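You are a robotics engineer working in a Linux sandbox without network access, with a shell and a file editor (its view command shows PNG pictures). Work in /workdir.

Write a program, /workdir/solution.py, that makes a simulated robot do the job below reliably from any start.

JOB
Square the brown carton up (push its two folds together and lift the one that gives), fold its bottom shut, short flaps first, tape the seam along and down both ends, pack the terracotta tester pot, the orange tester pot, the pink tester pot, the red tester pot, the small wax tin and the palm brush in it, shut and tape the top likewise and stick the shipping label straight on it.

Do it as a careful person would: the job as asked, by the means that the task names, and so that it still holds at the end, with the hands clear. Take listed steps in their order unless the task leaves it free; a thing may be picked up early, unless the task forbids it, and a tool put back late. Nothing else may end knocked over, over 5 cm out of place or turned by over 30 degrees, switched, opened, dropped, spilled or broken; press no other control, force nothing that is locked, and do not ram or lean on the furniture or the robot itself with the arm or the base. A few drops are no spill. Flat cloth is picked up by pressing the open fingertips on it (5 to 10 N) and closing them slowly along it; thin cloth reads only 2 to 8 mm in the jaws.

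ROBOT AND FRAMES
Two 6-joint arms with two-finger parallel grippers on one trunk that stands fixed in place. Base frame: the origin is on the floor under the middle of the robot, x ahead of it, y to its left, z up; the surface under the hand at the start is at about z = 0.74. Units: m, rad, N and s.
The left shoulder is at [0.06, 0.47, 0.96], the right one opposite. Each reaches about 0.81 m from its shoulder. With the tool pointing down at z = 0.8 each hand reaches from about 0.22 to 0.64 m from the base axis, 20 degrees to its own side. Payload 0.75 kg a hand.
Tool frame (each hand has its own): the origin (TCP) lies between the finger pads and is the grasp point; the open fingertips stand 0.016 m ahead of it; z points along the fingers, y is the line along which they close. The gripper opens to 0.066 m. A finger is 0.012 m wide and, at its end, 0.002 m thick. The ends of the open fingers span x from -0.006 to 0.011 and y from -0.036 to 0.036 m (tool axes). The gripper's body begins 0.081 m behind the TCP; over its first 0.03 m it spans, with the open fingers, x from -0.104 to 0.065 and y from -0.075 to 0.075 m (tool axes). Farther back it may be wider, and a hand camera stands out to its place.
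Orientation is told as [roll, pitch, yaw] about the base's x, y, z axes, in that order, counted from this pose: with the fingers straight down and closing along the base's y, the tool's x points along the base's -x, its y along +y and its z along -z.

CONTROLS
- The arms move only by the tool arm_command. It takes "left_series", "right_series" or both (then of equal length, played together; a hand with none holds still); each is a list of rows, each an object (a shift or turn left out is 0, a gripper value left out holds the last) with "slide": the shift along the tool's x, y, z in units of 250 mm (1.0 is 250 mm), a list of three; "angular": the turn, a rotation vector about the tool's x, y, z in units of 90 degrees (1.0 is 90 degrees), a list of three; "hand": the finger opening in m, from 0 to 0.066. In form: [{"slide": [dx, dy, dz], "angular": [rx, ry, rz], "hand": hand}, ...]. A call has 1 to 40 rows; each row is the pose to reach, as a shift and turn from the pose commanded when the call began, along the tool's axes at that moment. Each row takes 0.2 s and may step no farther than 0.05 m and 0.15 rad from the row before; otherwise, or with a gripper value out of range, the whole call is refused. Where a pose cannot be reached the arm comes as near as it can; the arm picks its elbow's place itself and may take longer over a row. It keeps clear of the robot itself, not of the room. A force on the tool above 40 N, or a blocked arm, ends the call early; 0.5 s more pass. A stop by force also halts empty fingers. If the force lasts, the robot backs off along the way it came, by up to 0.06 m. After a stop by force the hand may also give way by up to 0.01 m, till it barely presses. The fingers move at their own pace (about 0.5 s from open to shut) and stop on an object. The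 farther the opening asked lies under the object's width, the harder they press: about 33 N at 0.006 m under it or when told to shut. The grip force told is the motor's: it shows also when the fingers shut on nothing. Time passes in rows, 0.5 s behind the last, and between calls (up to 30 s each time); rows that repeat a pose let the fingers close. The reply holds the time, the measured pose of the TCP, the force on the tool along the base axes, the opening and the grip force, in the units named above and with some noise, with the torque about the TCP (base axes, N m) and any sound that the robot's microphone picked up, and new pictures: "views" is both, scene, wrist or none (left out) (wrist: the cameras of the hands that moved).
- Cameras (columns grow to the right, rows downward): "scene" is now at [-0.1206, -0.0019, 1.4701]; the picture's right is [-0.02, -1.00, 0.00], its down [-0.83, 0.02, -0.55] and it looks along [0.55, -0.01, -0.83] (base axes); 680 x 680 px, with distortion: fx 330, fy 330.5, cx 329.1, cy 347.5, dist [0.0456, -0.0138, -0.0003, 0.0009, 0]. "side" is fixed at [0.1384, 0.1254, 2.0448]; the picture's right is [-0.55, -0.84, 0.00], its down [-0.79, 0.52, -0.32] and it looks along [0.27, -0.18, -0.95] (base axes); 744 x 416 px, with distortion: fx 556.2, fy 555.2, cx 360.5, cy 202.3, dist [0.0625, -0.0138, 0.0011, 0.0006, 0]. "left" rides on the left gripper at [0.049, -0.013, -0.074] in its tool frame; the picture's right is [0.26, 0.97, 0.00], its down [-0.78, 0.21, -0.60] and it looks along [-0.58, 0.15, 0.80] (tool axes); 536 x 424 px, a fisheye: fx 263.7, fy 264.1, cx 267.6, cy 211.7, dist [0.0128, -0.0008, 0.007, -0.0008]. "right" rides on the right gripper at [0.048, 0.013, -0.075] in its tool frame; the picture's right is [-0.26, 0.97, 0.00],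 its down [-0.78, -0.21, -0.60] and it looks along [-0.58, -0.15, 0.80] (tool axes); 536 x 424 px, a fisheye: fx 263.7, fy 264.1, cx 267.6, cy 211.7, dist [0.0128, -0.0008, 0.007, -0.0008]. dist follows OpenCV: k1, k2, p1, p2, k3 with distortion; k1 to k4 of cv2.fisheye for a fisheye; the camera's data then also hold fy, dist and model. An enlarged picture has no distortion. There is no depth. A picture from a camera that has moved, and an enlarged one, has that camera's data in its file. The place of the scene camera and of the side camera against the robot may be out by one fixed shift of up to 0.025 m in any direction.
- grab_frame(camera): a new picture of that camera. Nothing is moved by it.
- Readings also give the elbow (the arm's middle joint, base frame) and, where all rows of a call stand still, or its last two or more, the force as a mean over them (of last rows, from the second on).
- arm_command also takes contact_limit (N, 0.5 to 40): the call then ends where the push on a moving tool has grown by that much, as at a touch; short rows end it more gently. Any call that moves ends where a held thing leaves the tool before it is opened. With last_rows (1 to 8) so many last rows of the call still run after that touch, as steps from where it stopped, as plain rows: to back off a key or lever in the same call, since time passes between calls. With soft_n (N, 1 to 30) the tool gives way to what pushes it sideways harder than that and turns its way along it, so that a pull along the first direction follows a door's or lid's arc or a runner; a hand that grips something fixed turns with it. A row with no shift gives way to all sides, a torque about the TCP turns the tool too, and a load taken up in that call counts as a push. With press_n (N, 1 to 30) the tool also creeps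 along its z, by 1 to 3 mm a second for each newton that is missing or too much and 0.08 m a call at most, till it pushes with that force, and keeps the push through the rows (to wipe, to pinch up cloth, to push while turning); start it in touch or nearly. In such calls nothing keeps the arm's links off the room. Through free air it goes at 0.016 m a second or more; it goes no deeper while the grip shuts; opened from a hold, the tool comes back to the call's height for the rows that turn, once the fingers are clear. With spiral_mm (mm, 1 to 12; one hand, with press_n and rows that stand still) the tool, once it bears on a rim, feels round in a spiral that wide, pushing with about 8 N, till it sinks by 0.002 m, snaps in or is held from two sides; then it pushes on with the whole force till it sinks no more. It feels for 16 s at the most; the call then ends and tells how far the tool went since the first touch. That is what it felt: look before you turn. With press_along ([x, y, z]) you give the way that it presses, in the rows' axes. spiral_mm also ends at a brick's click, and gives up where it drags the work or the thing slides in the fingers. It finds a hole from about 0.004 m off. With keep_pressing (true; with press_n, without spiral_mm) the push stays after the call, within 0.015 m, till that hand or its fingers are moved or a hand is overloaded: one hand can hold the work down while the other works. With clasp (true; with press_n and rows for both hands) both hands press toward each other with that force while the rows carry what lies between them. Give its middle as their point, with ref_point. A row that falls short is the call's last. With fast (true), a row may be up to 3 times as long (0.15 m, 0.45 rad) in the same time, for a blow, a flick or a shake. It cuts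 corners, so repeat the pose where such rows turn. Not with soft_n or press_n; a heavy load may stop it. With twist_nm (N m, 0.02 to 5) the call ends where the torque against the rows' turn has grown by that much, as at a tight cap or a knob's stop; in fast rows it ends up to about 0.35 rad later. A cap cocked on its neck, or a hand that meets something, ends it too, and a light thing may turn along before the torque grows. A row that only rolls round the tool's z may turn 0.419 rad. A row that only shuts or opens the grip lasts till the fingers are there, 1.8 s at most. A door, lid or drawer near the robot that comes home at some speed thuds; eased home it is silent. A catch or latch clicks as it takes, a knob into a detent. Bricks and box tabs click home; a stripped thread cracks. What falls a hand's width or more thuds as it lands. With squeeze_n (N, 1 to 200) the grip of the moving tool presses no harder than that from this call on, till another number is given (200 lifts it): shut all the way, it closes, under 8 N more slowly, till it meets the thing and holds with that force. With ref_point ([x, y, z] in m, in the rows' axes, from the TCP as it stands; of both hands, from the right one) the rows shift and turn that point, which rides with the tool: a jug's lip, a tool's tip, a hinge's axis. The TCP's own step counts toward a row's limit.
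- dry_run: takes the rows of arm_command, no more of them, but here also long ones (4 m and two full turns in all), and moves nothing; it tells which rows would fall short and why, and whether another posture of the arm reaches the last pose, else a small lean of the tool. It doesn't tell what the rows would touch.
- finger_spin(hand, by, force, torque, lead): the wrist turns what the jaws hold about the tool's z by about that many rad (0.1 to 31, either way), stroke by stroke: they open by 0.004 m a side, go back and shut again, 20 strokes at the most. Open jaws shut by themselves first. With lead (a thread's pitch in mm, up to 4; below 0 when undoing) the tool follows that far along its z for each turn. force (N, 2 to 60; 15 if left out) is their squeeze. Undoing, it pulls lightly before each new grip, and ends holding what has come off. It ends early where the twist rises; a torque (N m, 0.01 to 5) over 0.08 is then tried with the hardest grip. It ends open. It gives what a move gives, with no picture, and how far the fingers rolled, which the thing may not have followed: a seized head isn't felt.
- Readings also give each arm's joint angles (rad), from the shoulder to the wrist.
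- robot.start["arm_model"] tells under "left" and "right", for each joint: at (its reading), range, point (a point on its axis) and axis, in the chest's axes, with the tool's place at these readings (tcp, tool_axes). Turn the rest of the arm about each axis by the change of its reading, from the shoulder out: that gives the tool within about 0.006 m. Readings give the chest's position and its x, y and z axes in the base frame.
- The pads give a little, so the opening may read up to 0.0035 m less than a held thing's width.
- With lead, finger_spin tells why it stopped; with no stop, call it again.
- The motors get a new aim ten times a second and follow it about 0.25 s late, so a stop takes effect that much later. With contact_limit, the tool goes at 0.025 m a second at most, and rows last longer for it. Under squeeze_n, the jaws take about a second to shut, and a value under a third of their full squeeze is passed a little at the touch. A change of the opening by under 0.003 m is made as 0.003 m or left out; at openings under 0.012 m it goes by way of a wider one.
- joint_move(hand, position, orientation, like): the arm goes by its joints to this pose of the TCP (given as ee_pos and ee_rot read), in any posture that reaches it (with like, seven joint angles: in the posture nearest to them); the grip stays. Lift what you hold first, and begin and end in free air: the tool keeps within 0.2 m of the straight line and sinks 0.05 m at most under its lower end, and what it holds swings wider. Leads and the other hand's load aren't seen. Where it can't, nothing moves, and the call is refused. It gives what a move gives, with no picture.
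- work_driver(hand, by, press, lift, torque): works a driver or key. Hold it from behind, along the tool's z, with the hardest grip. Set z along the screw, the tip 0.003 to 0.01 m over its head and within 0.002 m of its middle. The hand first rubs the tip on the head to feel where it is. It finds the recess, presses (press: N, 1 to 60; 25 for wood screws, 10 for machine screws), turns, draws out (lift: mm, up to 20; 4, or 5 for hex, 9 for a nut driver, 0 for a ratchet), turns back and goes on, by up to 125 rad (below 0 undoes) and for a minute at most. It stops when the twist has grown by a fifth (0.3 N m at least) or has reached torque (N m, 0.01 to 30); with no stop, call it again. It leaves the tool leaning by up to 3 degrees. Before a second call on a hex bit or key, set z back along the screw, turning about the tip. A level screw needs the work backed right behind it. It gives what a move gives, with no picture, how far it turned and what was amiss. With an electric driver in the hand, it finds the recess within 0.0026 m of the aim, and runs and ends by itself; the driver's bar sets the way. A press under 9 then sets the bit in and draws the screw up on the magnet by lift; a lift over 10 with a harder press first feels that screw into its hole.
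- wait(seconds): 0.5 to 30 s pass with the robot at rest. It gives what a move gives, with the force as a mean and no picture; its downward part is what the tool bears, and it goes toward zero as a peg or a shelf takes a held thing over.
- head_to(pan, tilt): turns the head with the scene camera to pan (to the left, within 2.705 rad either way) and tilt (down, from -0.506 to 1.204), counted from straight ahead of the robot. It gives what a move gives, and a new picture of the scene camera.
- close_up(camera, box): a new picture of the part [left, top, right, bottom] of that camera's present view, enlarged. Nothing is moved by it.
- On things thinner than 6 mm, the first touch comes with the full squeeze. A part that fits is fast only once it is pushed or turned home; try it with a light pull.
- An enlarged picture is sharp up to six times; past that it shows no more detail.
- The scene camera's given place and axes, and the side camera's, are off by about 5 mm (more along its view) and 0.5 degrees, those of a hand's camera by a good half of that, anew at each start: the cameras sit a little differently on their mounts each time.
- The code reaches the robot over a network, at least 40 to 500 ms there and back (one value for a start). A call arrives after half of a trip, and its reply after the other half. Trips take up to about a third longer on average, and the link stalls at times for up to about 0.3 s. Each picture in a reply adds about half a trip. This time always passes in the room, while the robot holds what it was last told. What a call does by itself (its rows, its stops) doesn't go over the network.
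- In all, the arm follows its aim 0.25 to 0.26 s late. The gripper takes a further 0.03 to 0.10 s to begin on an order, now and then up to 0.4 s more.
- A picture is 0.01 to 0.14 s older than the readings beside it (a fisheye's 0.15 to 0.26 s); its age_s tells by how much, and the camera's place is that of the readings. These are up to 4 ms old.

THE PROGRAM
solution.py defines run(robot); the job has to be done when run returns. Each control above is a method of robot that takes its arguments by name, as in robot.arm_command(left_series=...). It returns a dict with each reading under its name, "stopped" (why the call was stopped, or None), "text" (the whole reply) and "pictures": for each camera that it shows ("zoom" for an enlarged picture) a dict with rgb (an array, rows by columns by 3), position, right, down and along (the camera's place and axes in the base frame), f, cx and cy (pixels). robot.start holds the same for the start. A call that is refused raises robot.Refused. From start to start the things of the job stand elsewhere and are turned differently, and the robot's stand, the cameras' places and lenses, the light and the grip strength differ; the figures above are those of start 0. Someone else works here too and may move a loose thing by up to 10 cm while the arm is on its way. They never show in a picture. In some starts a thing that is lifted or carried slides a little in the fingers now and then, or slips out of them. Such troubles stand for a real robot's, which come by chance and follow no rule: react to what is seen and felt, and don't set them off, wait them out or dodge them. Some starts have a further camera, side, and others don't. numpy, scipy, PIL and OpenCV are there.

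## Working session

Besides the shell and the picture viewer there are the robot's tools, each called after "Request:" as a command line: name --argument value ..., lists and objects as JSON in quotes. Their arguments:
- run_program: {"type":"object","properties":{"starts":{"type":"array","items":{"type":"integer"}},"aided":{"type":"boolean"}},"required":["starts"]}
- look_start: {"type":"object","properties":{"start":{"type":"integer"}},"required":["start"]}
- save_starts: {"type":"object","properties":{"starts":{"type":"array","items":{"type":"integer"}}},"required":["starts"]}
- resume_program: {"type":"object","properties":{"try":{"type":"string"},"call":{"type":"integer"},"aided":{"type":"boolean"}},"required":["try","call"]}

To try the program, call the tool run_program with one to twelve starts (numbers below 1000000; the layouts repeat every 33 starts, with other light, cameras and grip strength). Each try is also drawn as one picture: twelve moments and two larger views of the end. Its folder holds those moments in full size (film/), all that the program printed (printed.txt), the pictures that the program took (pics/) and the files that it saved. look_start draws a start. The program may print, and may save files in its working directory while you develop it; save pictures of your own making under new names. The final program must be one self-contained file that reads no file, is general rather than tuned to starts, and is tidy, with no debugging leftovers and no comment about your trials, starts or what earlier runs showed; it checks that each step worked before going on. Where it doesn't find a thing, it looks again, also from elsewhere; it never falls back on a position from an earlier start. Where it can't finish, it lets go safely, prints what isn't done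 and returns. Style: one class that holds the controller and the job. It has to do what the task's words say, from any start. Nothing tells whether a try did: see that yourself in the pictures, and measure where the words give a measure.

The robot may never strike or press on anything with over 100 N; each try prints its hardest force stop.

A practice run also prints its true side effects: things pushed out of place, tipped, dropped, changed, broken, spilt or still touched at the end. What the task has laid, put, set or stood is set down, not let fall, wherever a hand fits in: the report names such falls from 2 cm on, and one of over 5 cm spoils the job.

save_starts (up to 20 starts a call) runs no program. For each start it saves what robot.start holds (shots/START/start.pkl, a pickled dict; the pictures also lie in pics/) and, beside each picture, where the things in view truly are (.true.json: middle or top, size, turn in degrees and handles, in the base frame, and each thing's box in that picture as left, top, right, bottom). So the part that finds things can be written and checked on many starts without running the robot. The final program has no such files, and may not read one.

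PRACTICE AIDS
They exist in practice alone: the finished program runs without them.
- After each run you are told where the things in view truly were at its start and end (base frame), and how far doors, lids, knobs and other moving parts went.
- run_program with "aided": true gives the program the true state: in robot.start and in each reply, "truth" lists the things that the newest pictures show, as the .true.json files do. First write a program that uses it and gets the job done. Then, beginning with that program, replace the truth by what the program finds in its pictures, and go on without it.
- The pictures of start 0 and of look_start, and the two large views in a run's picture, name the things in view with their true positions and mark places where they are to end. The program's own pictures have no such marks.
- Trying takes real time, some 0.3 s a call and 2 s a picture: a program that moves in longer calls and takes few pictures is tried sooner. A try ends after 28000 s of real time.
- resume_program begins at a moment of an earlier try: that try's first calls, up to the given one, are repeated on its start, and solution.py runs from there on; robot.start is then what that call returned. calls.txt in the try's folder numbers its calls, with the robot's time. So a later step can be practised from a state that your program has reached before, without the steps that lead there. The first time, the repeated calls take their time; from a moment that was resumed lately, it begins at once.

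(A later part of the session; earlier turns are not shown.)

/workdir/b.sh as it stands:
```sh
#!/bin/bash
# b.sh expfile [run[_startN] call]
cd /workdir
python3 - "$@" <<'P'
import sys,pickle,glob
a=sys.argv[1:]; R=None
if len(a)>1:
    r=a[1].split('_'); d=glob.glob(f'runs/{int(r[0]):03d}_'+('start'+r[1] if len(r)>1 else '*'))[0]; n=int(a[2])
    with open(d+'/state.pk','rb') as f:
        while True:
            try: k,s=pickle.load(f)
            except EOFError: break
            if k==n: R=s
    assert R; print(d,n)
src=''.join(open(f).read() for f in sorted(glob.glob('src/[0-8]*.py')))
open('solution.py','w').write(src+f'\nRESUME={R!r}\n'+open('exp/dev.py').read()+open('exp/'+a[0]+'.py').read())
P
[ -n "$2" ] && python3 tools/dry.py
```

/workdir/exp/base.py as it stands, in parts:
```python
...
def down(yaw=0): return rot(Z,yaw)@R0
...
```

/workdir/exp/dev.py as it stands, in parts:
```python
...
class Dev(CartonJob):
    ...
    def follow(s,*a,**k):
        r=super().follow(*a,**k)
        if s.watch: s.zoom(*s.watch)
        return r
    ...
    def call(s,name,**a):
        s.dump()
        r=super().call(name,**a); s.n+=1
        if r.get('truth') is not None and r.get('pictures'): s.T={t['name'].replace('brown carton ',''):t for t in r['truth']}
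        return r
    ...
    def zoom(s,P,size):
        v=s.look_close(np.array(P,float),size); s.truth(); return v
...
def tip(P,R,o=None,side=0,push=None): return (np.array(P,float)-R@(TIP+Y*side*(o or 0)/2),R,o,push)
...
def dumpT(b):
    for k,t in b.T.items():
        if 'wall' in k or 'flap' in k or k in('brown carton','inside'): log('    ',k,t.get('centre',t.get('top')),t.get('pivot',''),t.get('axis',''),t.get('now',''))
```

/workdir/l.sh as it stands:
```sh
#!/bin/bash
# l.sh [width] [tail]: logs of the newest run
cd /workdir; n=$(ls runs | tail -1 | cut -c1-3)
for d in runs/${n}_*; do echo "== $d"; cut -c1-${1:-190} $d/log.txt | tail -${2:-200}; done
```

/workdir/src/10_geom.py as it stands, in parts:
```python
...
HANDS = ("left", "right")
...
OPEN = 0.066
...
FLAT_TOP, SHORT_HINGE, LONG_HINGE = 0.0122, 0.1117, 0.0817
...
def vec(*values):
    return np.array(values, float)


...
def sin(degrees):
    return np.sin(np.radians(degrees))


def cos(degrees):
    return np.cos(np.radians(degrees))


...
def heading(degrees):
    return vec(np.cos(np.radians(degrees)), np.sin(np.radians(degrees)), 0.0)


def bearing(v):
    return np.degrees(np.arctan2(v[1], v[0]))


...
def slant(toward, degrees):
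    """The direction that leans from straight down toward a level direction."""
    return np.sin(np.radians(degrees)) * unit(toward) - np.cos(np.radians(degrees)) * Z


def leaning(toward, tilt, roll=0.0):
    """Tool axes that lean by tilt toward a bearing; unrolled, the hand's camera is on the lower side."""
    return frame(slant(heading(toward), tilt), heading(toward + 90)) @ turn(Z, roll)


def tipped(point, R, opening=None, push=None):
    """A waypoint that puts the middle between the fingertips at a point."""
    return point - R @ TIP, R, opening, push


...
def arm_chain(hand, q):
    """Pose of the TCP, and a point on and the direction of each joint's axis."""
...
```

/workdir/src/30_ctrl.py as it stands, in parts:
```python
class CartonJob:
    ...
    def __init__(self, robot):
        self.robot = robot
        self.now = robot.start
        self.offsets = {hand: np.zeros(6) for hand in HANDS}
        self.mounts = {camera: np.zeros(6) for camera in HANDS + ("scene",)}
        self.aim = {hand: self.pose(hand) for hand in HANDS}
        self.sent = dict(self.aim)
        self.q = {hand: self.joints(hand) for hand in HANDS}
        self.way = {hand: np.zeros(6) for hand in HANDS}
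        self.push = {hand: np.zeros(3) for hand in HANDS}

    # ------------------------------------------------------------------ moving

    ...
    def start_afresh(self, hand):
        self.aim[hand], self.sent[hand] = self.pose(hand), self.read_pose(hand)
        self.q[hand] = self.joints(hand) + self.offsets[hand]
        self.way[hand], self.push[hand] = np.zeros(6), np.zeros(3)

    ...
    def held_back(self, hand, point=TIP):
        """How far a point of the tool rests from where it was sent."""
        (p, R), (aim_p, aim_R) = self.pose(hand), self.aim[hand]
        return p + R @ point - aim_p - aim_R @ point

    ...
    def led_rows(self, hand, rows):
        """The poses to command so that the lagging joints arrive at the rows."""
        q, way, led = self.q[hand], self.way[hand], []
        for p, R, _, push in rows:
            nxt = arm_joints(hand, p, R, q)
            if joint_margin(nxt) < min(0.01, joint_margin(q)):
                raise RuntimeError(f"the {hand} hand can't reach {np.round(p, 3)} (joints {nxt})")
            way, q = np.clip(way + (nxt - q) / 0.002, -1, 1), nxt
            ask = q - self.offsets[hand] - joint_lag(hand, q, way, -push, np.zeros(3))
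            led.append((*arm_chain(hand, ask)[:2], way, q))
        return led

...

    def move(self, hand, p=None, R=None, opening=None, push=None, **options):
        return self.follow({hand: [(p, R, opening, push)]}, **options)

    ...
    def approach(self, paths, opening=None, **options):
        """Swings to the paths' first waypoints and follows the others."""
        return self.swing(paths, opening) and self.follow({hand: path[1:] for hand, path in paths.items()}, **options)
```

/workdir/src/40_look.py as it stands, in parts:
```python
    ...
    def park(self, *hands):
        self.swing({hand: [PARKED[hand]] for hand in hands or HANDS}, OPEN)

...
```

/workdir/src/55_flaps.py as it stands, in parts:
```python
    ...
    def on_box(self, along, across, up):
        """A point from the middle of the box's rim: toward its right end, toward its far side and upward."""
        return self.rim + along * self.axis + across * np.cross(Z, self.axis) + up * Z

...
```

```bash
cd /workdir && ./l.sh 170 && python3 tools/m.py last -k zoom -c 5 -s 300
```

```text
== runs/039_start22
#74 t=224 l tip=[ 0.291 -0.019  1.04 ] d=[ 1 -2  1] dR=[0 0 0] F=[-1  8 -2] o=66.0 g=0
#74 t=224 r tip=[ 0.423 -0.241  1.027] d=[-1 -2  0] dR=[1 0 0] F=[-8 -6 -4] o=65.8 g=0
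  @75 brown carton [0.306, -0.184, 0.871] y-70.0 t90 | Bb=0 Bw=91 Fb=0 Lb=-0 Lw=89 Rb=0 Rw=89
#76 t=225 l tip=[ 0.301 -0.049  0.979] d=[ 0 -1  3] dR=[0 0 0] F=[-2  8 -1] o=0.0 g=26
#76 t=225 r tip=[ 0.425 -0.239  0.979] d=[1 0 2] dR=[1 0 0] F=[2 1 3] o=65.8 g=0
  @77 brown carton [0.306, -0.184, 0.871] y-70.0 t90 | Bb=0 Bw=91 Fb=0 Lb=-0 Lw=89 Rb=0 Rw=89
#78 t=229 l tip=[ 0.317 -0.113  0.954] d=[-5 -6 35] dR=[-2 -2 -1] F=[-12  16  20] o=0.0 g=25
#78 t=229 r tip=[ 0.431 -0.184  0.933] d=[ 39 -33  16] dR=[ 0 -4 -4] F=[15 -9 15] o=66.0 g=1
  @79 brown carton [0.349, -0.214, 0.871] y-73.0 t90 | Bb=-1 Bw=45 Fb=-6 Lb=2 Lw=135 Rb=10 Rw=135
#80 t=232 l tip=[ 0.254 -0.113  0.978] d=[-5  3 -1] dR=[1 0 0] F=[-6 17 -1] o=0.0 g=25
  @81 brown carton [0.298, -0.201, 0.884] y-61.0 t96 | Bb=-10 Bw=52 Fb=-8 Lb=2 Lw=128 Rb=16 Rw=128
#82 t=234 l tip=[ 0.29  -0.105  0.973] d=[-24  -9   6] dR=[ 0  0 -2] F=[-5 -4  4] o=0.0 g=25
  @83 brown carton [0.318, -0.199, 0.88] y-69.0 t95 | Bb=-3 Bw=45 Fb=-10 Lb=2 Lw=135 Rb=15 Rw=135
#84 t=236 r tip=[ 0.408 -0.168  1.024] d=[ 15 -15  -2] dR=[ 0 -1 -2] F=[ 1 -7 -5] o=66.0 g=1
  @85 brown carton [0.348, -0.227, 0.925] y-77.0 t80 | Bb=-1 Bw=45 Fb=-5 Lb=2 Lw=135 Rb=10 Rw=135
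#86 t=238 l tip=[ 0.322 -0.093  0.924] d=[-4 -2 -1] dR=[0 0 0] F=[-1  0  3] o=0.0 g=26
  @87 brown carton [0.357, -0.221, 0.891] y-89.0 t72 | Bb=-1 Bw=45 Fb=-2 Lb=1 Lw=135 Rb=5 Rw=135
#88 t=243 r tip=[ 0.464 -0.172  1.029] d=[ 1 -3  3] dR=[1 0 0] F=[-11  -9  -6] o=65.8 g=0
  @89 brown carton [0.388, -0.057, 0.9] y-126.0 t90 | Bb=-1 Bw=91 Fb=-1 Ft=1 Rb=4 Rt=-1 Rw=89
#90 t=244 r tip=[ 0.466 -0.171  0.983] d=[ 2 -2  2] dR=[ 1  0 -1] F=[13 10  2] o=49.8 g=0
  @91 brown carton [0.404, -0.025, 0.871] y-115.0 t90 | Bb=-1 Bw=92 Fb=-1 Ft=1 Rb=4 Rt=-1 Rw=88
#92 t=248 r tip=[ 0.396 -0.192  0.931] d=[3 3 6] dR=[ 2 -1  0] F=[2 1 3] o=49.9 g=0
  @93 brown carton [0.391, -0.045, 0.871] y-122.0 t90 | Bb=-1 Bw=94 Fb=-1 Ft=1 Rb=1 Rt=-1 Rw=86
#94 t=251 l tip=[ 0.356 -0.079  0.92 ] d=[ 0  2 -6] dR=[1 0 0] F=[-1 -1  4] o=40.0 g=0
  @95 brown carton [0.401, -0.048, 0.871] y-123.0 t90 | Bb=-1 Bw=94 Fb=0 Ft=1 Rb=1 Rt=-1 Rw=86
#96 t=253 r tip=[ 0.392 -0.193  1.008] d=[-2  1  3] dR=[1 0 0] F=[-1  0 -4] o=49.8 g=0
  @97 brown carton [0.401, -0.049, 0.871] y-124.0 t90 | Bb=-1 Fb=0 Ft=1 Lb=1 Lw=86 Rb=1 Rw=86
#98 t=259 r tip=[ 0.276 -0.52   0.979] d=[ 1  0 -5] dR=[1 0 0] F=[6 0 2] o=65.8 g=0
  @99 brown carton [0.401, -0.049, 0.871] y-124.0 t90 | Bb=-1 Fb=0 Ft=1 Lb=1 Lw=86 Rb=1 Rw=86
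     brown carton [0.401, -0.049, 0.871]   
     inside [0.469, -0.094, 0.916]   
     front bottom flap [0.401, -0.049, 0.963] [0.401, -0.049, 0.922] [0.56, 0.83, 0.0] 0.5
     right bottom flap [0.404, -0.191, 0.959] [0.403, -0.192, 0.918] [-0.79, 0.62, 0.0] 1.2
     right wall [0.403, -0.192, 0.871] [0.341, -0.141, 0.871] [0.0, 0.0, 1.0] 85.7
     front top flap [0.401, -0.049, 0.78] [0.401, -0.049, 0.821] [-0.56, -0.83, 0.0] 0.6
     left bottom flap [0.528, -0.007, 0.959] [0.528, -0.006, 0.918] [0.79, -0.62, 0.0] 1.2
     back bottom flap [0.531, -0.15, 0.963] [0.53, -0.149, 0.922] [-0.56, -0.83, 0.0] -1.4
     left wall [0.528, -0.006, 0.871] [0.59, -0.057, 0.871] [0.0, 0.0, 1.0] 85.7
runs/039_start22 14
```

View /workdir/tmp/m.png

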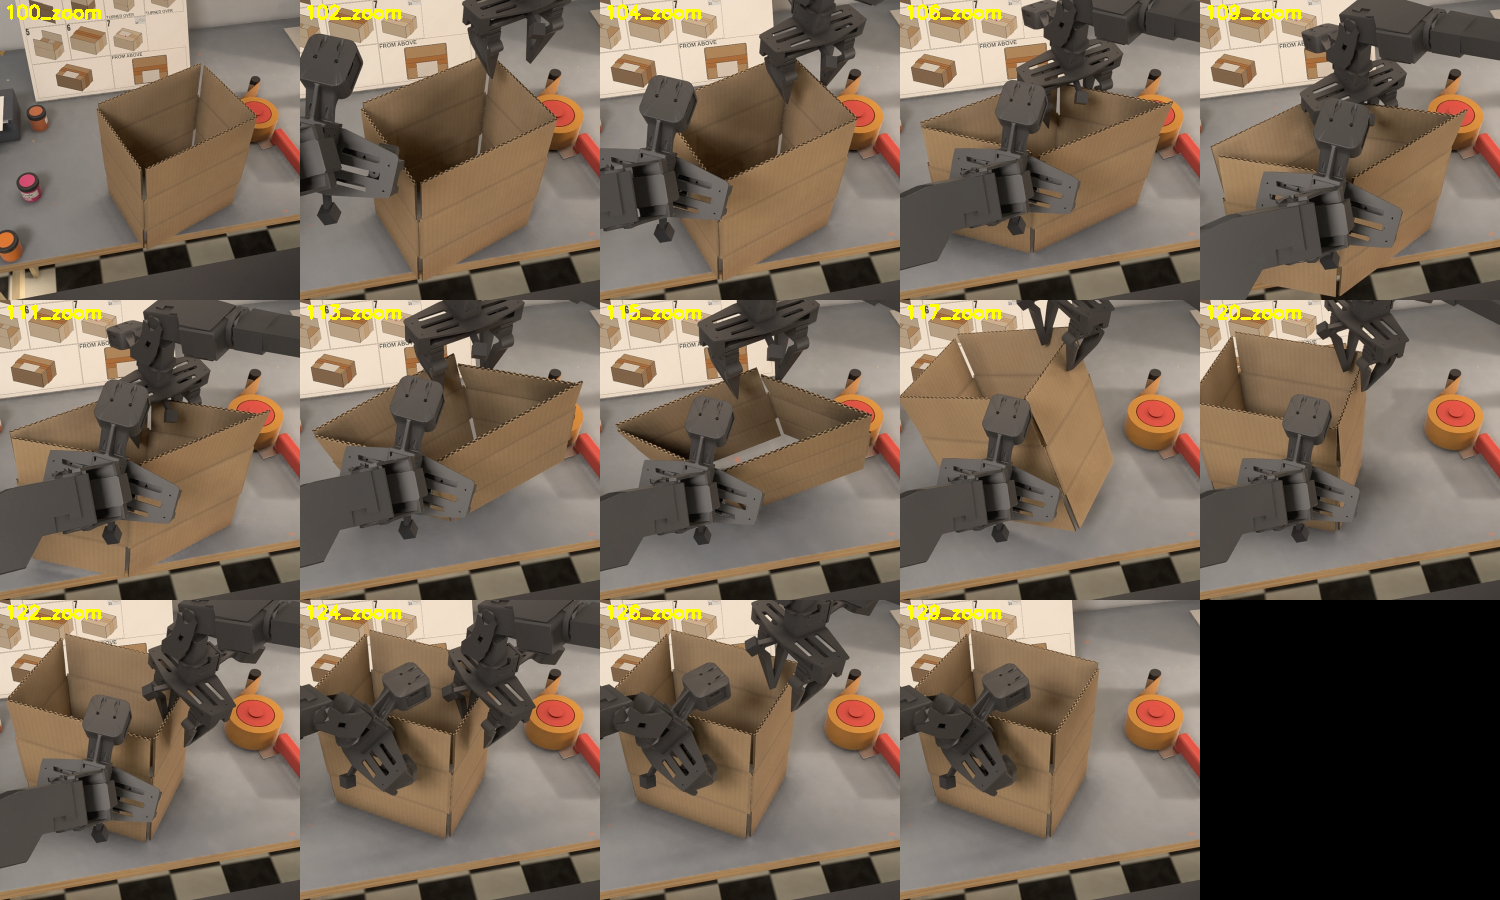

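```bash
cd /workdir && cat > exp/e29.py <<'E'
def script(b):
    b.watch=(vec(.38,-.15,.92),.45); self=b
    b.rim,b.axis=vec(.383,-.156,.922),heading(-70); yaw=-70
    def short(side, angle, radius, at=0):
        return self.on_box(side * (SHORT_HINGE - radius * sin(angle) + 0.003 * cos(angle)), at, radius * cos(angle) + 0.003 * sin(angle) - 0.004)
    L=lambda a,r:tipped(short(-1,a,r),leaning(yaw,75-max(a,0)*.1),0.05)
    R=lambda a,r:tipped(short(1,a,r)-0.034*b.axis,leaning(yaw+90,0),OPEN)
    up=lambda w,z:(w[0]+z*Z,*w[1:])
    b.approach({'left':[up(L(-20,.07),.05),L(-8,.07)],'right':[up(R(-8,.068),.04),R(-8,.068)]})
    for A in ((0,10),(20,30),(45,60),(75,90)):
        b.follow({'left':[L(a,.07-a/4500) for a in A],'right':[R(a,.068+a/10000) for a in A]},speed=0.04)
    b.follow({'left':[up(L(90,.02),.04),up(L(-20,.07),.02)]})
    dumpT(b)
E
./b.sh e29 38 73
```

```text
runs/038_start22 73
DRY t=15 ok
```

Request:
resume_program --try "038_start22" --call 73 --aided true

```text
start 22: the program ran to its end; ended at 235 s after 14 calls; force stops 0; side effects: kit carton right bottom is still touched; picture: runs/040_start22/film.png
truly, at the start (base frame, m): brown carton middle [0.48, -0.005, 0.742], turned -90.0 degrees; terracotta tester pot middle [0.656, 0.117, 0.766], turned 44.0 degrees; brown carton inside top [0.435, -0.005, 0.823], turned -90.0 degrees; orange tester pot middle [0.316, 0.181, 0.766], turned 121.0 degrees; pink tester pot middle [0.449, 0.139, 0.766], turned -119.0 degrees; red tester pot middle [0.467, 0.268, 0.766], turned -69.0 degrees; small wax tin middle [0.548, 0.328, 0.754], turned -126.0 degrees; palm brush middle [0.35, 0.31, 0.771], turned 65.0 degrees; shipping label middle [0.64, 0.225, 0.815],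 turned -90.0 degrees; brown carton left bottom flap middle [0.393, 0.025, 0.748], turned to 0.0 degrees (shut 90.0, open 0.0); brown carton front bottom flap middle [0.389, -0.005, 0.742], turned to 0.0 degrees (shut 90.0, open 0.0); brown carton left wall middle [0.48, 0.025, 0.748], turned to 2.0 degrees (shut 90.0, open 0.0); brown carton back bottom flap middle [0.389, -0.165, 0.751], turned to 0.0 degrees (shut 90.0, open 0.0); brown carton back wall middle [0.48, -0.165, 0.751], turned to 178.0 degrees (shut 90.0, open 0.0); brown carton left top flap middle [0.567, 0.025, 0.748], turned to 0.0 degrees (shut 90.0, open 0.0); brown carton front top flap middle [0.571, -0.005, 0.742], turned to 0.0 degrees (shut 90.0, open 0.0)
truly, at the end (base frame, m): brown carton middle [0.307, -0.181, 0.871], turned -68.0 degrees; terracotta tester pot middle [0.656, 0.117, 0.766], turned 44.0 degrees; brown carton inside top [0.383, -0.15, 0.916], turned -68.0 degrees; orange tester pot middle [0.316, 0.181, 0.766], turned 121.0 degrees; pink tester pot middle [0.449, 0.139, 0.766], turned -119.0 degrees; red tester pot middle [0.467, 0.268, 0.766], turned -69.0 degrees; small wax tin middle [0.548, 0.328, 0.754], turned -126.0 degrees; palm brush middle [0.35, 0.31, 0.771], turned 65.0 degrees; shipping label middle [0.64, 0.225, 0.815], turned -90.0 degrees; brown carton right bottom flap middle [0.411, -0.218, 0.922], turned to 85.3 degrees (shut 90.0, open 0.0); brown carton back bottom flap middle [0.461, -0.124, 0.963], turned to 0.3 degrees (shut 90.0, open 0.0); brown carton left bottom flap middle [0.352, -0.072, 0.95], turned to 37.8 degrees (shut 90.0, open 0.0); brown carton front bottom flap middle [0.307, -0.181, 0.963], turned to 0.0 degrees (shut 90.0,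 open 0.0); brown carton back wall middle [0.461, -0.124, 0.871], turned to 91.5 degrees (shut 90.0, open 0.0); brown carton right wall middle [0.425, -0.256, 0.871], turned to 88.5 degrees (shut 90.0, open 0.0); brown carton left wall middle [0.343, -0.048, 0.871], turned to 88.5 degrees (shut 90.0, open 0.0)
truly, parts that move: brown carton left bottom flap turns from 90 (shut) to 0 (open) degrees: 0 at the start, 0 to 76.6 on the way, 37.8 at the end; brown carton front bottom flap turns from 90 (shut) to 0 (open) degrees: 0 at the start, 0 to 0 on the way, 0 at the end; brown carton left wall turns from 90 (shut) to 0 (open) degrees: 2 at the start, 2 to 89.1 on the way, 88.5 at the end; brown carton back bottom flap turns from 90 (shut) to 0 (open) degrees: 0 at the start, 0 to 0.3 on the way, 0.3 at the end; brown carton back wall turns from 90 (shut) to 0 (open) degrees: 178 at the start, 90.9 to 178 on the way, 91.5 at the end; brown carton left top flap turns from 90 (shut) to 0 (open) degrees: 0 at the start, 0 to 0 on the way, 0 at the end; brown carton front top flap turns from 90 (shut) to 0 (open) degrees: 0 at the start, 0 to 0 on the way, 0 at the end; brown carton right bottom flap turns from 90 (shut) to 0 (open) degrees: 0 at the start, 0 to 85.3 on the way, 85.3 at the end
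```

```bash
cd /workdir && ./l.sh 170 && python3 tools/m.py last -k zoom -c 4 -s 330
```

```text
== runs/040_start22
#74 t=224 l tip=[ 0.335 -0.026  1.034] d=[-1  0  1] dR=[0 0 0] F=[-3  5  1] o=66.0 g=0
#74 t=224 r tip=[ 0.413 -0.242  1.026] d=[-1 -1  1] dR=[1 0 0] F=[-8 -6 -4] o=65.8 g=0
  @75 brown carton [0.306, -0.184, 0.871] y-70.0 t90 | Bb=0 Bw=91 Fb=0 Lb=-0 Lw=89 Rb=0 Rw=89
#76 t=225 l tip=[ 0.341 -0.039  0.99 ] d=[1 0 3] dR=[0 0 0] F=[-2  6  2] o=49.9 g=0
#76 t=225 r tip=[ 0.414 -0.241  0.987] d=[0 0 2] dR=[1 0 0] F=[2 1 3] o=65.8 g=0
  @77 brown carton [0.306, -0.184, 0.871] y-70.0 t90 | Bb=0 Bw=91 Fb=0 Lb=-0 Lw=89 Rb=0 Rw=89
#78 t=227 l tip=[ 0.35  -0.059  0.989] d=[2 0 4] dR=[0 0 0] F=[-5  8  1] o=49.9 g=0
#78 t=227 r tip=[ 0.409 -0.225  0.987] d=[ 2 -5  1] dR=[ 1  0 -1] F=[-7 -8 -2] o=66.0 g=1
  @79 brown carton [0.307, -0.184, 0.871] y-70.0 t90 | Bb=0 Bw=91 Fb=0 Lb=7 Lw=89 Rb=6 Rw=89
#80 t=228 l tip=[ 0.357 -0.08   0.984] d=[ 2 -1  9] dR=[-1  0  0] F=[-5  8  4] o=49.9 g=0
#80 t=228 r tip=[ 0.406 -0.208  0.983] d=[  8 -10   2] dR=[ 1 -1 -1] F=[ -6 -11  -1] o=66.0 g=1
  @81 brown carton [0.308, -0.184, 0.871] y-69.0 t90 | Bb=0 Bw=92 Fb=0 Lb=24 Lw=88 Rb=20 Rw=88
#82 t=231 l tip=[ 0.363 -0.099  0.96 ] d=[ 2 -3 11] dR=[-1  0  0] F=[-2  8  5] o=49.9 g=0
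#82 t=231 r tip=[ 0.395 -0.176  0.963] d=[ 7 -6  5] dR=[ 1 -1 -1] F=[ 3 -2  6] o=66.0 g=0
  @83 brown carton [0.308, -0.183, 0.872] y-69.0 t90 | Bb=0 Bw=92 Fb=0 Lb=53 Lw=88 Rb=52 Rw=88
#84 t=233 l tip=[ 0.362 -0.101  0.934] d=[ 0 -3 13] dR=[-1  0  0] F=[-2  4  6] o=49.9 g=0
#84 t=233 r tip=[ 0.391 -0.161  0.927] d=[ 7 -4  6] dR=[ 1 -1 -1] F=[ 3 -2  5] o=66.0 g=1
  @85 brown carton [0.309, -0.184, 0.871] y-68.0 t90 | Bb=0 Bw=92 Fb=0 Lb=77 Lw=88 Rb=85 Rw=88
#86 t=235 l tip=[ 0.335 -0.025  1.003] d=[0 0 0] dR=[0 0 0] F=[ 4 -6 -2] o=49.9 g=0
  @87 brown carton [0.307, -0.181, 0.871] y-68.0 t90 | Bb=0 Bw=92 Fb=0 Lb=38 Lw=88 Rb=85 Rw=88
     brown carton [0.307, -0.181, 0.871]   
     inside [0.383, -0.15, 0.916]   
     right bottom flap [0.411, -0.218, 0.922] [0.425, -0.256, 0.918] [-0.94, -0.34, 0.0] 85.3
     back bottom flap [0.461, -0.124, 0.963] [0.461, -0.124, 0.922] [0.37, -0.93, 0.0] 0.3
     left bottom flap [0.352, -0.072, 0.95] [0.343, -0.048, 0.918] [0.94, 0.34, 0.0] 37.8
     front bottom flap [0.307, -0.181, 0.963] [0.307, -0.181, 0.922] [-0.37, 0.93, 0.0] 0.0
     back wall [0.461, -0.124, 0.871] [0.5, -0.227, 0.871] [0.0, 0.0, 1.0] 91.5
     right wall [0.425, -0.256, 0.871] [0.35, -0.282, 0.871] [0.0, 0.0, 1.0] 88.5
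     left wall [0.343, -0.048, 0.871] [0.419, -0.022, 0.871] [0.0, 0.0, 1.0] 88.5
runs/040_start22 8
```

View /workdir/tmp/m.png

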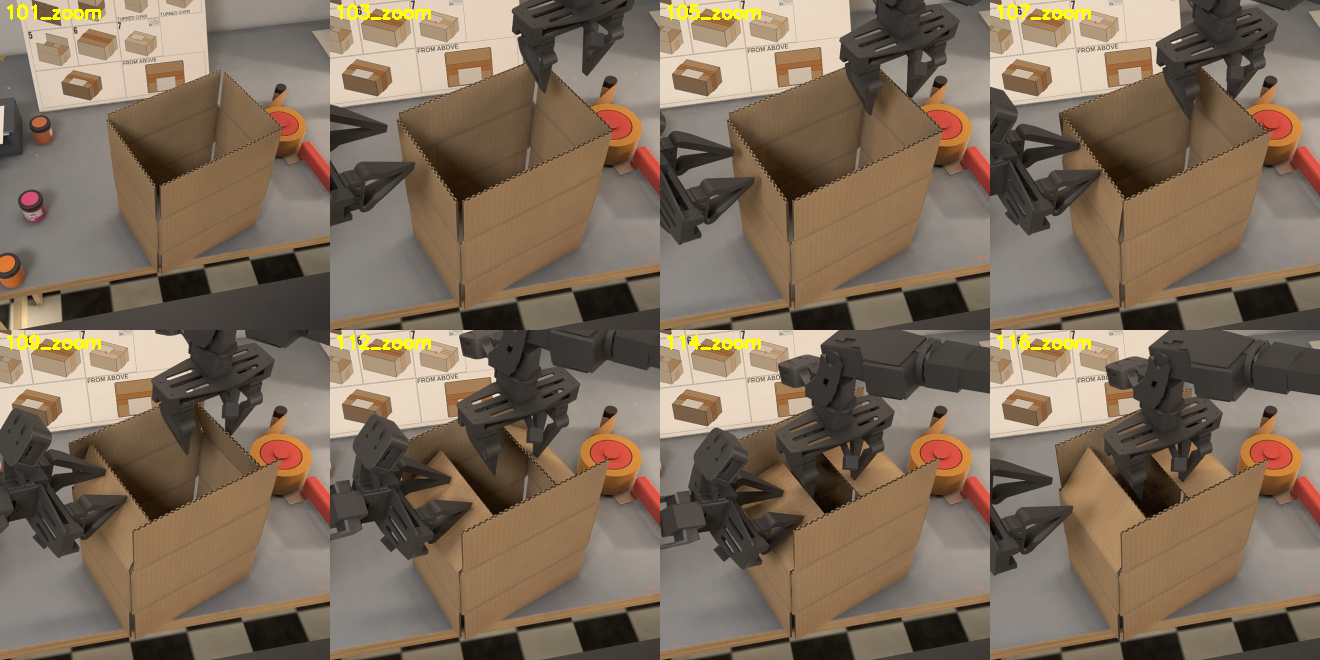

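```bash
cd /workdir && python3 - <<'E'
p='/workdir/src/30_ctrl.py'; s=open(p).read()
s=s.replace("""        self.push = {hand: np.zeros(3) for hand in HANDS}
""","""        self.push = {hand: np.zeros(3) for hand in HANDS}
        self.trim = {hand: np.zeros(3) for hand in HANDS}
""")
s=s.replace("self.way[hand], self.push[hand] = np.zeros(6), np.zeros(3)","self.way[hand], self.push[hand], self.trim[hand] = np.zeros(6), np.zeros(3), np.zeros(3)")
s=s.replace("""            led.append((*arm_chain(hand, ask)[:2], way, q))""","""            p, R = arm_chain(hand, ask)[:2]
            led.append((p + self.trim[hand], R, way, q))""")
s=s.replace('''    def move(self''','''    def make_up(self, *hands, most=0.02, axes=(1, 1, 1)):
        """Commands hands farther by as much as a load holds them back, until they let go of it."""
        for hand in hands:
            self.trim[hand] = np.clip(self.trim[hand] - np.clip(self.held_back(hand), -0.01, 0.01) * axes, -most, most)
        return self.follow({hand: [(None, None)] for hand in hands}, rest=1)

    def ease(self, *hands):
        for hand in hands:
            self.trim[hand] = np.zeros(3)

    def move(self''')
open(p,'w').write(s)
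E
cat > src/55_flaps.py <<'E'

    # ------------------------------------------------------------------ folding the flaps

    def on_box(self, along, across, up):
        """A point from the middle of the box's rim: toward its right end, toward its far side and upward."""
        return self.rim + along * self.axis + across * np.cross(Z, self.axis) + up * Z

    def fold_short_flaps(self):
        """Both hands fold a flap each; the right hand's open fingers end holding both down."""
        yaw = bearing(self.axis)

        def spot(side, angle, radius):
            return self.on_box(side * (SHORT_HINGE - radius * sin(angle) + 0.003 * cos(angle)), 0,
                               radius * cos(angle) + 0.003 * sin(angle) - 0.004)

        def left(angle, up=0.0):
            point = spot(-1, angle, 0.07 - max(angle, 0) / 6000) + up * Z
            return tipped(point, leaning(yaw, 75 - max(angle, 0) * 0.15), 0.05, 2.5 * (angle > 0) * slant(self.axis, 90 - angle))

        def right(angle, up=0.0):
            point = spot(1, angle, 0.068 + angle / 10000) - 0.034 * self.axis + up * Z
            return tipped(point, leaning(yaw + 90, 0), OPEN, 2.5 * (angle > 0) * slant(-self.axis, 90 - angle))

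        self.approach({"left": [left(-20, 0.05), left(-8)], "right": [right(-8, 0.04), right(-8)]})
        self.follow({"left": [left(angle) for angle in (0, 15, 30, 45, 60, 78, 96)],
                     "right": [right(angle) for angle in (0, 15, 30, 45, 60, 68, 75)]}, speed=0.05)
        self.make_up("left", "right")
        self.follow({"right": [tipped(self.on_box(0, 0, -0.008), leaning(yaw + 90, 0), OPEN, -3 * Z)]}, speed=0.04)
        self.make_up("right")
        self.ease("left")
        self.follow({"left": [left(0, -0.03), left(-20, 0.03)], "right": [(None, None, None, -6 * Z)] * 2})

    def fold_long_flaps(self):
        """The left hand folds the near flap, the right hand the far one; the left hand ends holding both down."""
        yaw, across = bearing(self.axis), np.cross(Z, self.axis)

        def spot(side, angle, radius, at):
            return self.on_box(at, side * (LONG_HINGE - radius * sin(angle) + 0.004 * cos(angle)),
                               radius * cos(angle) + 0.003 * sin(angle))

        def left(angle, up=0.0, radius=0.065):
            return tipped(spot(-1, angle, radius, -0.04) + up * Z, leaning(yaw + 55, 55), 0.0, 3 * (angle > 0) * slant(across, 90 - angle))

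        def right(angle, up=0.0):
            point = spot(1, angle, 0.062, 0.04) - 0.025 * across + up * Z
            return tipped(point, leaning(yaw, 0), 0.05, 3 * (angle > 0) * slant(-across, 90 - angle))

        self.follow({"left": [tipped(self.on_box(-0.15, -0.11, 0.08), leaning(yaw + 45, 55), 0.0), left(-25), left(-8)]})
        self.follow({"left": [left(angle) for angle in (0, 15, 30)]}, speed=0.05)
        self.follow({"left": [left(angle) for angle in (45,)]}, speed=0.05)
        self.ease("right")
        self.follow({"right": [tipped(self.on_box(0.01, 0.02, 0.1), leaning(yaw + 90, 0), push=0)]})
        self.follow({"left": [left(60, radius=0.06), left(75, radius=0.05), left(90, radius=0.04)]}, speed=0.05)
        self.approach({"right": [right(-8, 0.045), right(-8)]})
        self.follow({"right": [right(angle) for angle in (0, 15, 30, 45)]}, speed=0.05)
        self.follow({"right": [right(angle) for angle in (60, 75, 90)]}, speed=0.05)
        self.move("right", push=-8 * Z)
        hold = leaning(yaw, 33)
        self.follow({"left": [tipped(self.on_box(-0.07, -0.04, 0.03), leaning(yaw + 45, 50), push=0), tipped(self.on_box(-0.08, 0, 0.03), hold, 0.04),
                              tipped(self.on_box(-0.08, 0, 0.004), hold, 0.04, -8 * Z)]}, speed=0.08)
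        self.follow({"right": [tipped(self.on_box(0.06, 0, 0.08), leaning(yaw, 0), push=0)]})
E
cat > exp/e28.py <<'E'
def script(b):
    b.watch=(vec(.38,-.15,.92),.45)
    b.rim,b.axis=vec(.383,-.156,.922),heading(-70)
    b.fold_short_flaps(); b.fold_long_flaps()
    b.park('right')
E
./b.sh e28 38 73
```

```text
runs/038_start22 73
DRY t=15 Traceback (most recent call last):
  File "solution.py", line 829, in run
  File "solution.py", line 869, in script
  File "solution.py", line 759, in fold_long_flaps
  File "solution.py", line 785, in follow
  File "solution.py", line 495, in follow
  File "solution.py", line 807, in play
  File "solution.py", line 468, in play
  File "solution.py", line 459, in led_rows
RuntimeError: the left hand can't reach [ 0.253 -0.154  0.993] (joints [-1.511  1.006  0.443 -2.229 -1.383  1.86 ])
```

```bash
cd /workdir && sed -i 's/spot(-1, angle, radius, -0.04) + up \* Z, leaning(yaw + 55, 55)/spot(-1, angle, radius, -0.06) + up * Z, leaning(yaw + 42, 55)/' src/55_flaps.py && ./b.sh e28 38 73
```

```text
runs/038_start22 73
DRY t=35 Traceback (most recent call last):
  File "solution.py", line 829, in run
  File "solution.py", line 869, in script
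  File "solution.py", line 770, in fold_long_flaps
  File "solution.py", line 785, in follow
  File "solution.py", line 495, in follow
  File "solution.py", line 807, in play
  File "solution.py", line 468, in play
  File "solution.py", line 459, in led_rows
RuntimeError: the left hand can't reach [ 0.345 -0.081  0.967] (joints [-1.112  0.549  1.215 -3.061 -0.741  3.043])
```

Request:
resume_program --try "038_start22" --call 73 --aided true

```text
start 22: the program ran to its end; ended at 258 s after 34 calls; force stops 0; side effects: kit carton right bottom is still touched; picture: runs/041_start22/film.png
truly, at the start (base frame, m): brown carton middle [0.48, -0.005, 0.742], turned -90.0 degrees; terracotta tester pot middle [0.656, 0.117, 0.766], turned 44.0 degrees; brown carton inside top [0.435, -0.005, 0.823], turned -90.0 degrees; orange tester pot middle [0.316, 0.181, 0.766], turned 121.0 degrees; pink tester pot middle [0.449, 0.139, 0.766], turned -119.0 degrees; red tester pot middle [0.467, 0.268, 0.766], turned -69.0 degrees; small wax tin middle [0.548, 0.328, 0.754], turned -126.0 degrees; palm brush middle [0.35, 0.31, 0.771], turned 65.0 degrees; shipping label middle [0.64, 0.225, 0.815], turned -90.0 degrees; brown carton left bottom flap middle [0.393, 0.025, 0.748], turned to 0.0 degrees (shut 90.0, open 0.0); brown carton front bottom flap middle [0.389, -0.005, 0.742], turned to 0.0 degrees (shut 90.0, open 0.0); brown carton left wall middle [0.48, 0.025, 0.748], turned to 2.0 degrees (shut 90.0, open 0.0); brown carton back bottom flap middle [0.389, -0.165, 0.751], turned to 0.0 degrees (shut 90.0, open 0.0); brown carton back wall middle [0.48, -0.165, 0.751], turned to 178.0 degrees (shut 90.0, open 0.0); brown carton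 left top flap middle [0.567, 0.025, 0.748], turned to 0.0 degrees (shut 90.0, open 0.0); brown carton front top flap middle [0.571, -0.005, 0.742], turned to 0.0 degrees (shut 90.0, open 0.0)
truly, at the end (base frame, m): brown carton middle [0.338, -0.138, 0.871], turned -96.0 degrees; terracotta tester pot middle [0.656, 0.117, 0.766], turned 44.0 degrees; brown carton inside top [0.42, -0.147, 0.916], turned -96.0 degrees; orange tester pot middle [0.316, 0.181, 0.766], turned 121.0 degrees; pink tester pot middle [0.449, 0.139, 0.766], turned -119.0 degrees; red tester pot middle [0.467, 0.268, 0.766], turned -69.0 degrees; small wax tin middle [0.548, 0.328, 0.754], turned -126.0 degrees; palm brush middle [0.35, 0.31, 0.771], turned 65.0 degrees; shipping label middle [0.64, 0.225, 0.815], turned -90.0 degrees; brown carton right bottom flap middle [0.412, -0.215, 0.918], turned to 90.1 degrees (shut 90.0, open 0.0); brown carton front bottom flap middle [0.339, -0.138, 0.963], turned to 1.4 degrees (shut 90.0, open 0.0); brown carton right wall middle [0.409, -0.256, 0.871], turned to 91.3 degrees (shut 90.0, open 0.0); brown carton back bottom flap middle [0.502, -0.151, 0.963], turned to 0.2 degrees (shut 90.0, open 0.0); brown carton left bottom flap middle [0.429, -0.066, 0.942], turned to 53.9 degrees (shut 90.0, open 0.0); brown carton back wall middle [0.502, -0.151, 0.871], turned to 88.7 degrees (shut 90.0, open 0.0); brown carton left wall middle [0.432, -0.033, 0.871], turned to 91.3 degrees (shut 90.0, open 0.0)
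truly, parts that move: brown carton left bottom flap turns from 90 (shut) to 0 (open) degrees: 0 at the start, 0 to 93.9 on the way, 53.9 at the end; brown carton front bottom flap turns from 90 (shut) to 0 (open) degrees: 0 at the start, 0 to 7.8 on the way, 1.4 at the end; brown carton left wall turns from 90 (shut) to 0 (open) degrees: 2 at the start, 2 to 92.3 on the way, 91.3 at the end; brown carton back bottom flap turns from 90 (shut) to 0 (open) degrees: 0 at the start, 0 to 0.3 on the way, 0.2 at the end; brown carton back wall turns from 90 (shut) to 0 (open) degrees: 178 at the start, 87.7 to 178 on the way, 88.7 at the end; brown carton left top flap turns from 90 (shut) to 0 (open) degrees: 0 at the start, 0 to 0 on the way, 0 at the end; brown carton front top flap turns from 90 (shut) to 0 (open) degrees: 0 at the start, 0 to 0 on the way, 0 at the end; brown carton right bottom flap turns from 90 (shut) to 0 (open) degrees: 0 at the start, 0 to 99.8 on the way, 90.1 at the end
```

```bash
cd /workdir && ./l.sh 170 && python3 tools/m.py last -k zoom -c 6 -s 270
```

```text
== runs/041_start22
#74 t=224 l tip=[ 0.335 -0.026  1.035] d=[-1 -1  2] dR=[0 0 0] F=[-4  4  0] o=66.0 g=0
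#74 t=224 r tip=[ 0.414 -0.242  1.025] d=[ 0 -1  1] dR=[1 0 0] F=[-8 -5 -4] o=65.8 g=0
  @75 brown carton [0.306, -0.184, 0.871] y-70.0 t90 | Bb=0 Bw=91 Fb=0 Lb=-0 Lw=89 Rb=0 Rw=89
#76 t=226 l tip=[ 0.342 -0.039  0.991] d=[2 0 4] dR=[0 0 0] F=[-2  6  2] o=49.9 g=0
#76 t=226 r tip=[ 0.414 -0.241  0.986] d=[ 1 -1  2] dR=[1 0 0] F=[2 1 3] o=65.8 g=0
  @77 brown carton [0.306, -0.184, 0.871] y-70.0 t90 | Bb=0 Bw=91 Fb=0 Lb=-0 Lw=89 Rb=0 Rw=89
#78 t=229 l tip=[ 0.364 -0.103  0.918] d=[ 1 -1  3] dR=[0 0 0] F=[-3  6  4] o=49.9 g=0
#78 t=229 r tip=[ 0.387 -0.16   0.944] d=[2 1 3] dR=[ 1  0 -1] F=[ 2 -1  7] o=66.0 g=1
  @79 brown carton [0.304, -0.176, 0.871] y-69.0 t90 | Bb=0 Bw=91 Fb=0 Lb=94 Lw=89 Rb=70 Rw=89
#80 t=230 l tip=[ 0.365 -0.103  0.918] d=[ 2 -1  2] dR=[-1  0  0] F=[-1  2  6] o=49.9 g=0
#80 t=230 r tip=[ 0.384 -0.159  0.938] d=[ 0  2 -2] dR=[ 1  0 -1] F=[4 2 6] o=65.8 g=1
  @81 brown carton [0.303, -0.176, 0.871] y-70.0 t90 | Bb=0 Bw=90 Fb=0 Lb=94 Lw=90 Rb=75 Rw=90
#82 t=232 r tip=[ 0.384 -0.157  0.914] d=[ 1 -1  0] dR=[ 1  0 -1] F=[1 0 6] o=65.8 g=0
  @83 brown carton [0.303, -0.176, 0.871] y-70.0 t90 | Bb=0 Bw=90 Fb=0 Lb=94 Lw=90 Rb=96 Rw=90
#84 t=233 r tip=[ 0.384 -0.157  0.913] d=[ 1 -1 -1] dR=[ 1  0 -1] F=[ 1 -1  6] o=65.8 g=0
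  @85 brown carton [0.303, -0.176, 0.871] y-70.0 t90 | Bb=0 Bw=90 Fb=0 Lb=94 Lw=90 Rb=96 Rw=90
#86 t=235 l tip=[ 0.334 -0.025  1.015] d=[-1  1  2] dR=[0 0 0] F=[ 3 -7 -3] o=49.9 g=0
#86 t=235 r tip=[ 0.384 -0.157  0.911] d=[ 1 -1 -3] dR=[ 1  0 -1] F=[3 0 7] o=65.7 g=0
  @87 brown carton [0.303, -0.176, 0.871] y-70.0 t90 | Bb=0 Bw=90 Fb=0 Lb=82 Lw=90 Rb=98 Rw=90
#88 t=239 l tip=[ 0.278 -0.131  0.986] d=[4 1 0] dR=[0 0 0] F=[ 0 -9 -2] o=0.0 g=26
  @89 brown carton [0.303, -0.176, 0.871] y-70.0 t90 | Bb=0 Bw=90 Fb=0 Lb=83 Lw=90 Rb=99 Rw=90
#90 t=241 l tip=[ 0.31  -0.119  0.981] d=[-3 -2  1] dR=[ 1 -1  0] F=[ -3 -12   2] o=0.0 g=26
  @91 brown carton [0.314, -0.158, 0.871] y-79.0 t90 | Bb=0 Bw=88 Fb=8 Lb=70 Lw=92 Rb=100 Rw=92
#92 t=242 l tip=[ 0.309 -0.12   0.968] d=[-17  -7  -2] dR=[ 0  0 -1] F=[ -4 -12   2] o=0.0 g=25
  @93 brown carton [0.314, -0.158, 0.871] y-79.0 t90 | Bb=0 Bw=88 Fb=8 Lb=70 Lw=92 Rb=100 Rw=92
#94 t=244 r tip=[ 0.406 -0.159  1.026] d=[ 1 -1  4] dR=[1 0 0] F=[-9 -7 -5] o=65.8 g=0
  @95 brown carton [0.343, -0.131, 0.871] y-95.0 t90 | Bb=0 Bw=88 Fb=1 Lb=54 Lw=92 Rb=59 Rw=92
#96 t=246 l tip=[ 0.32  -0.112  0.913] d=[ -4   2 -12] dR=[0 2 1] F=[ 1 -1  2] o=0.0 g=26
  @97 brown carton [0.343, -0.131, 0.871] y-95.0 t90 | Bb=0 Fb=1 Ft=0 Lb=54 Lw=92 Rb=59 Rw=92
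#98 t=251 r tip=[ 0.463 -0.172  1.03 ] d=[ 1 -2  2] dR=[1 0 0] F=[-12  -9  -6] o=65.8 g=0
  @99 brown carton [0.343, -0.131, 0.871] y-95.0 t90 | Bb=0 Bw=88 Fb=1 Ft=0 Lb=54 Lw=92 Rb=59
#100 t=252 r tip=[ 0.466 -0.17   0.987] d=[ 4 -1  4] dR=[ 1  0 -1] F=[11 10  3] o=49.8 g=0
  @101 brown carton [0.344, -0.13, 0.871] y-95.0 t90 | Bb=0 Bw=89 Fb=1 Ft=0 Lb=54 Rb=59 Rw=91
#102 t=255 r tip=[ 0.408 -0.186  0.968] d=[-3  3  0] dR=[1 1 0] F=[8 7 1] o=49.8 g=0
  @103 brown carton [0.344, -0.13, 0.871] y-95.0 t90 | Bb=0 Bw=89 Fb=1 Ft=0 Lb=54 Rb=59 Rw=91
#104 t=257 r tip=[ 0.392 -0.192  0.926] d=[0 3 1] dR=[1 0 0] F=[2 1 4] o=49.9 g=0
  @105 brown carton [0.339, -0.138, 0.871] y-96.0 t90 | Bb=0 Bw=89 Fb=1 Lb=54 Lw=91 Rb=85 Rw=91
#106 t=258 r tip=[ 0.39  -0.194  0.92 ] d=[-1  2 -5] dR=[1 0 0] F=[0 0 4] o=49.8 g=0
  @107 brown carton [0.339, -0.138, 0.871] y-96.0 t90 | Bb=0 Bw=89 Fb=1 Lb=54 Lw=91 Rb=90 Rw=91
Traceback (most recent call last):
  File "solution.py", line 829, in run
  File "solution.py", line 869, in script
  File "solution.py", line 770, in fold_long_flaps
  File "solution.py", line 785, in follow
  File "solution.py", line 495, in follow
  File "solution.py", line 807, in play
  File "solution.py", line 468, in play
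  File "solution.py", line 459, in led_rows
RuntimeError: the left hand can't reach [ 0.345 -0.081  0.967] (joints [-1.112  0.549  1.215 -3.061 -0.741  3.043])
runs/041_start22 18
```

View /workdir/tmp/m.png

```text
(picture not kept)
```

```bash
cd /workdir
cat > exp/e30.py <<'E'
def script(b):
    b.watch=(vec(.38,-.15,.92),.4); self=b
    b.rim=vec(.380,-.148,.922); yaw=-70
    def R(a,r,o=0):
        P=self.on_box(SHORT_HINGE-r*sin(a)+.003*cos(a),0,r*cos(a)+.003*sin(a)-.004)
        return tipped(P-o/2*b.axis,leaning(yaw+90,0),o,.22/r*slant(-b.axis,90-a))
    b.follow({'right':[R(80,.065,.03),R(90,.055,0),R(110,.05)]},speed=.05)
    b.follow({'right':[R(125,.048)]},speed=.05)
    b.follow({'right':[R(138,.048)]},speed=.05)
    b.follow({'right':[R(150,.048)]},speed=.05)
    b.call('wait',seconds=30); b.zoom(*b.watch)
    b.follow({'right':[R(120,.05),R(90,.05),tipped(b.on_box(.06,0,.06),leaning(yaw+90,0),push=0)]},speed=.08)
    b.call('wait',seconds=20); b.zoom(*b.watch)
E
./b.sh e30 41 81
```

```text
runs/041_start22 81
DRY t=58 ok
```

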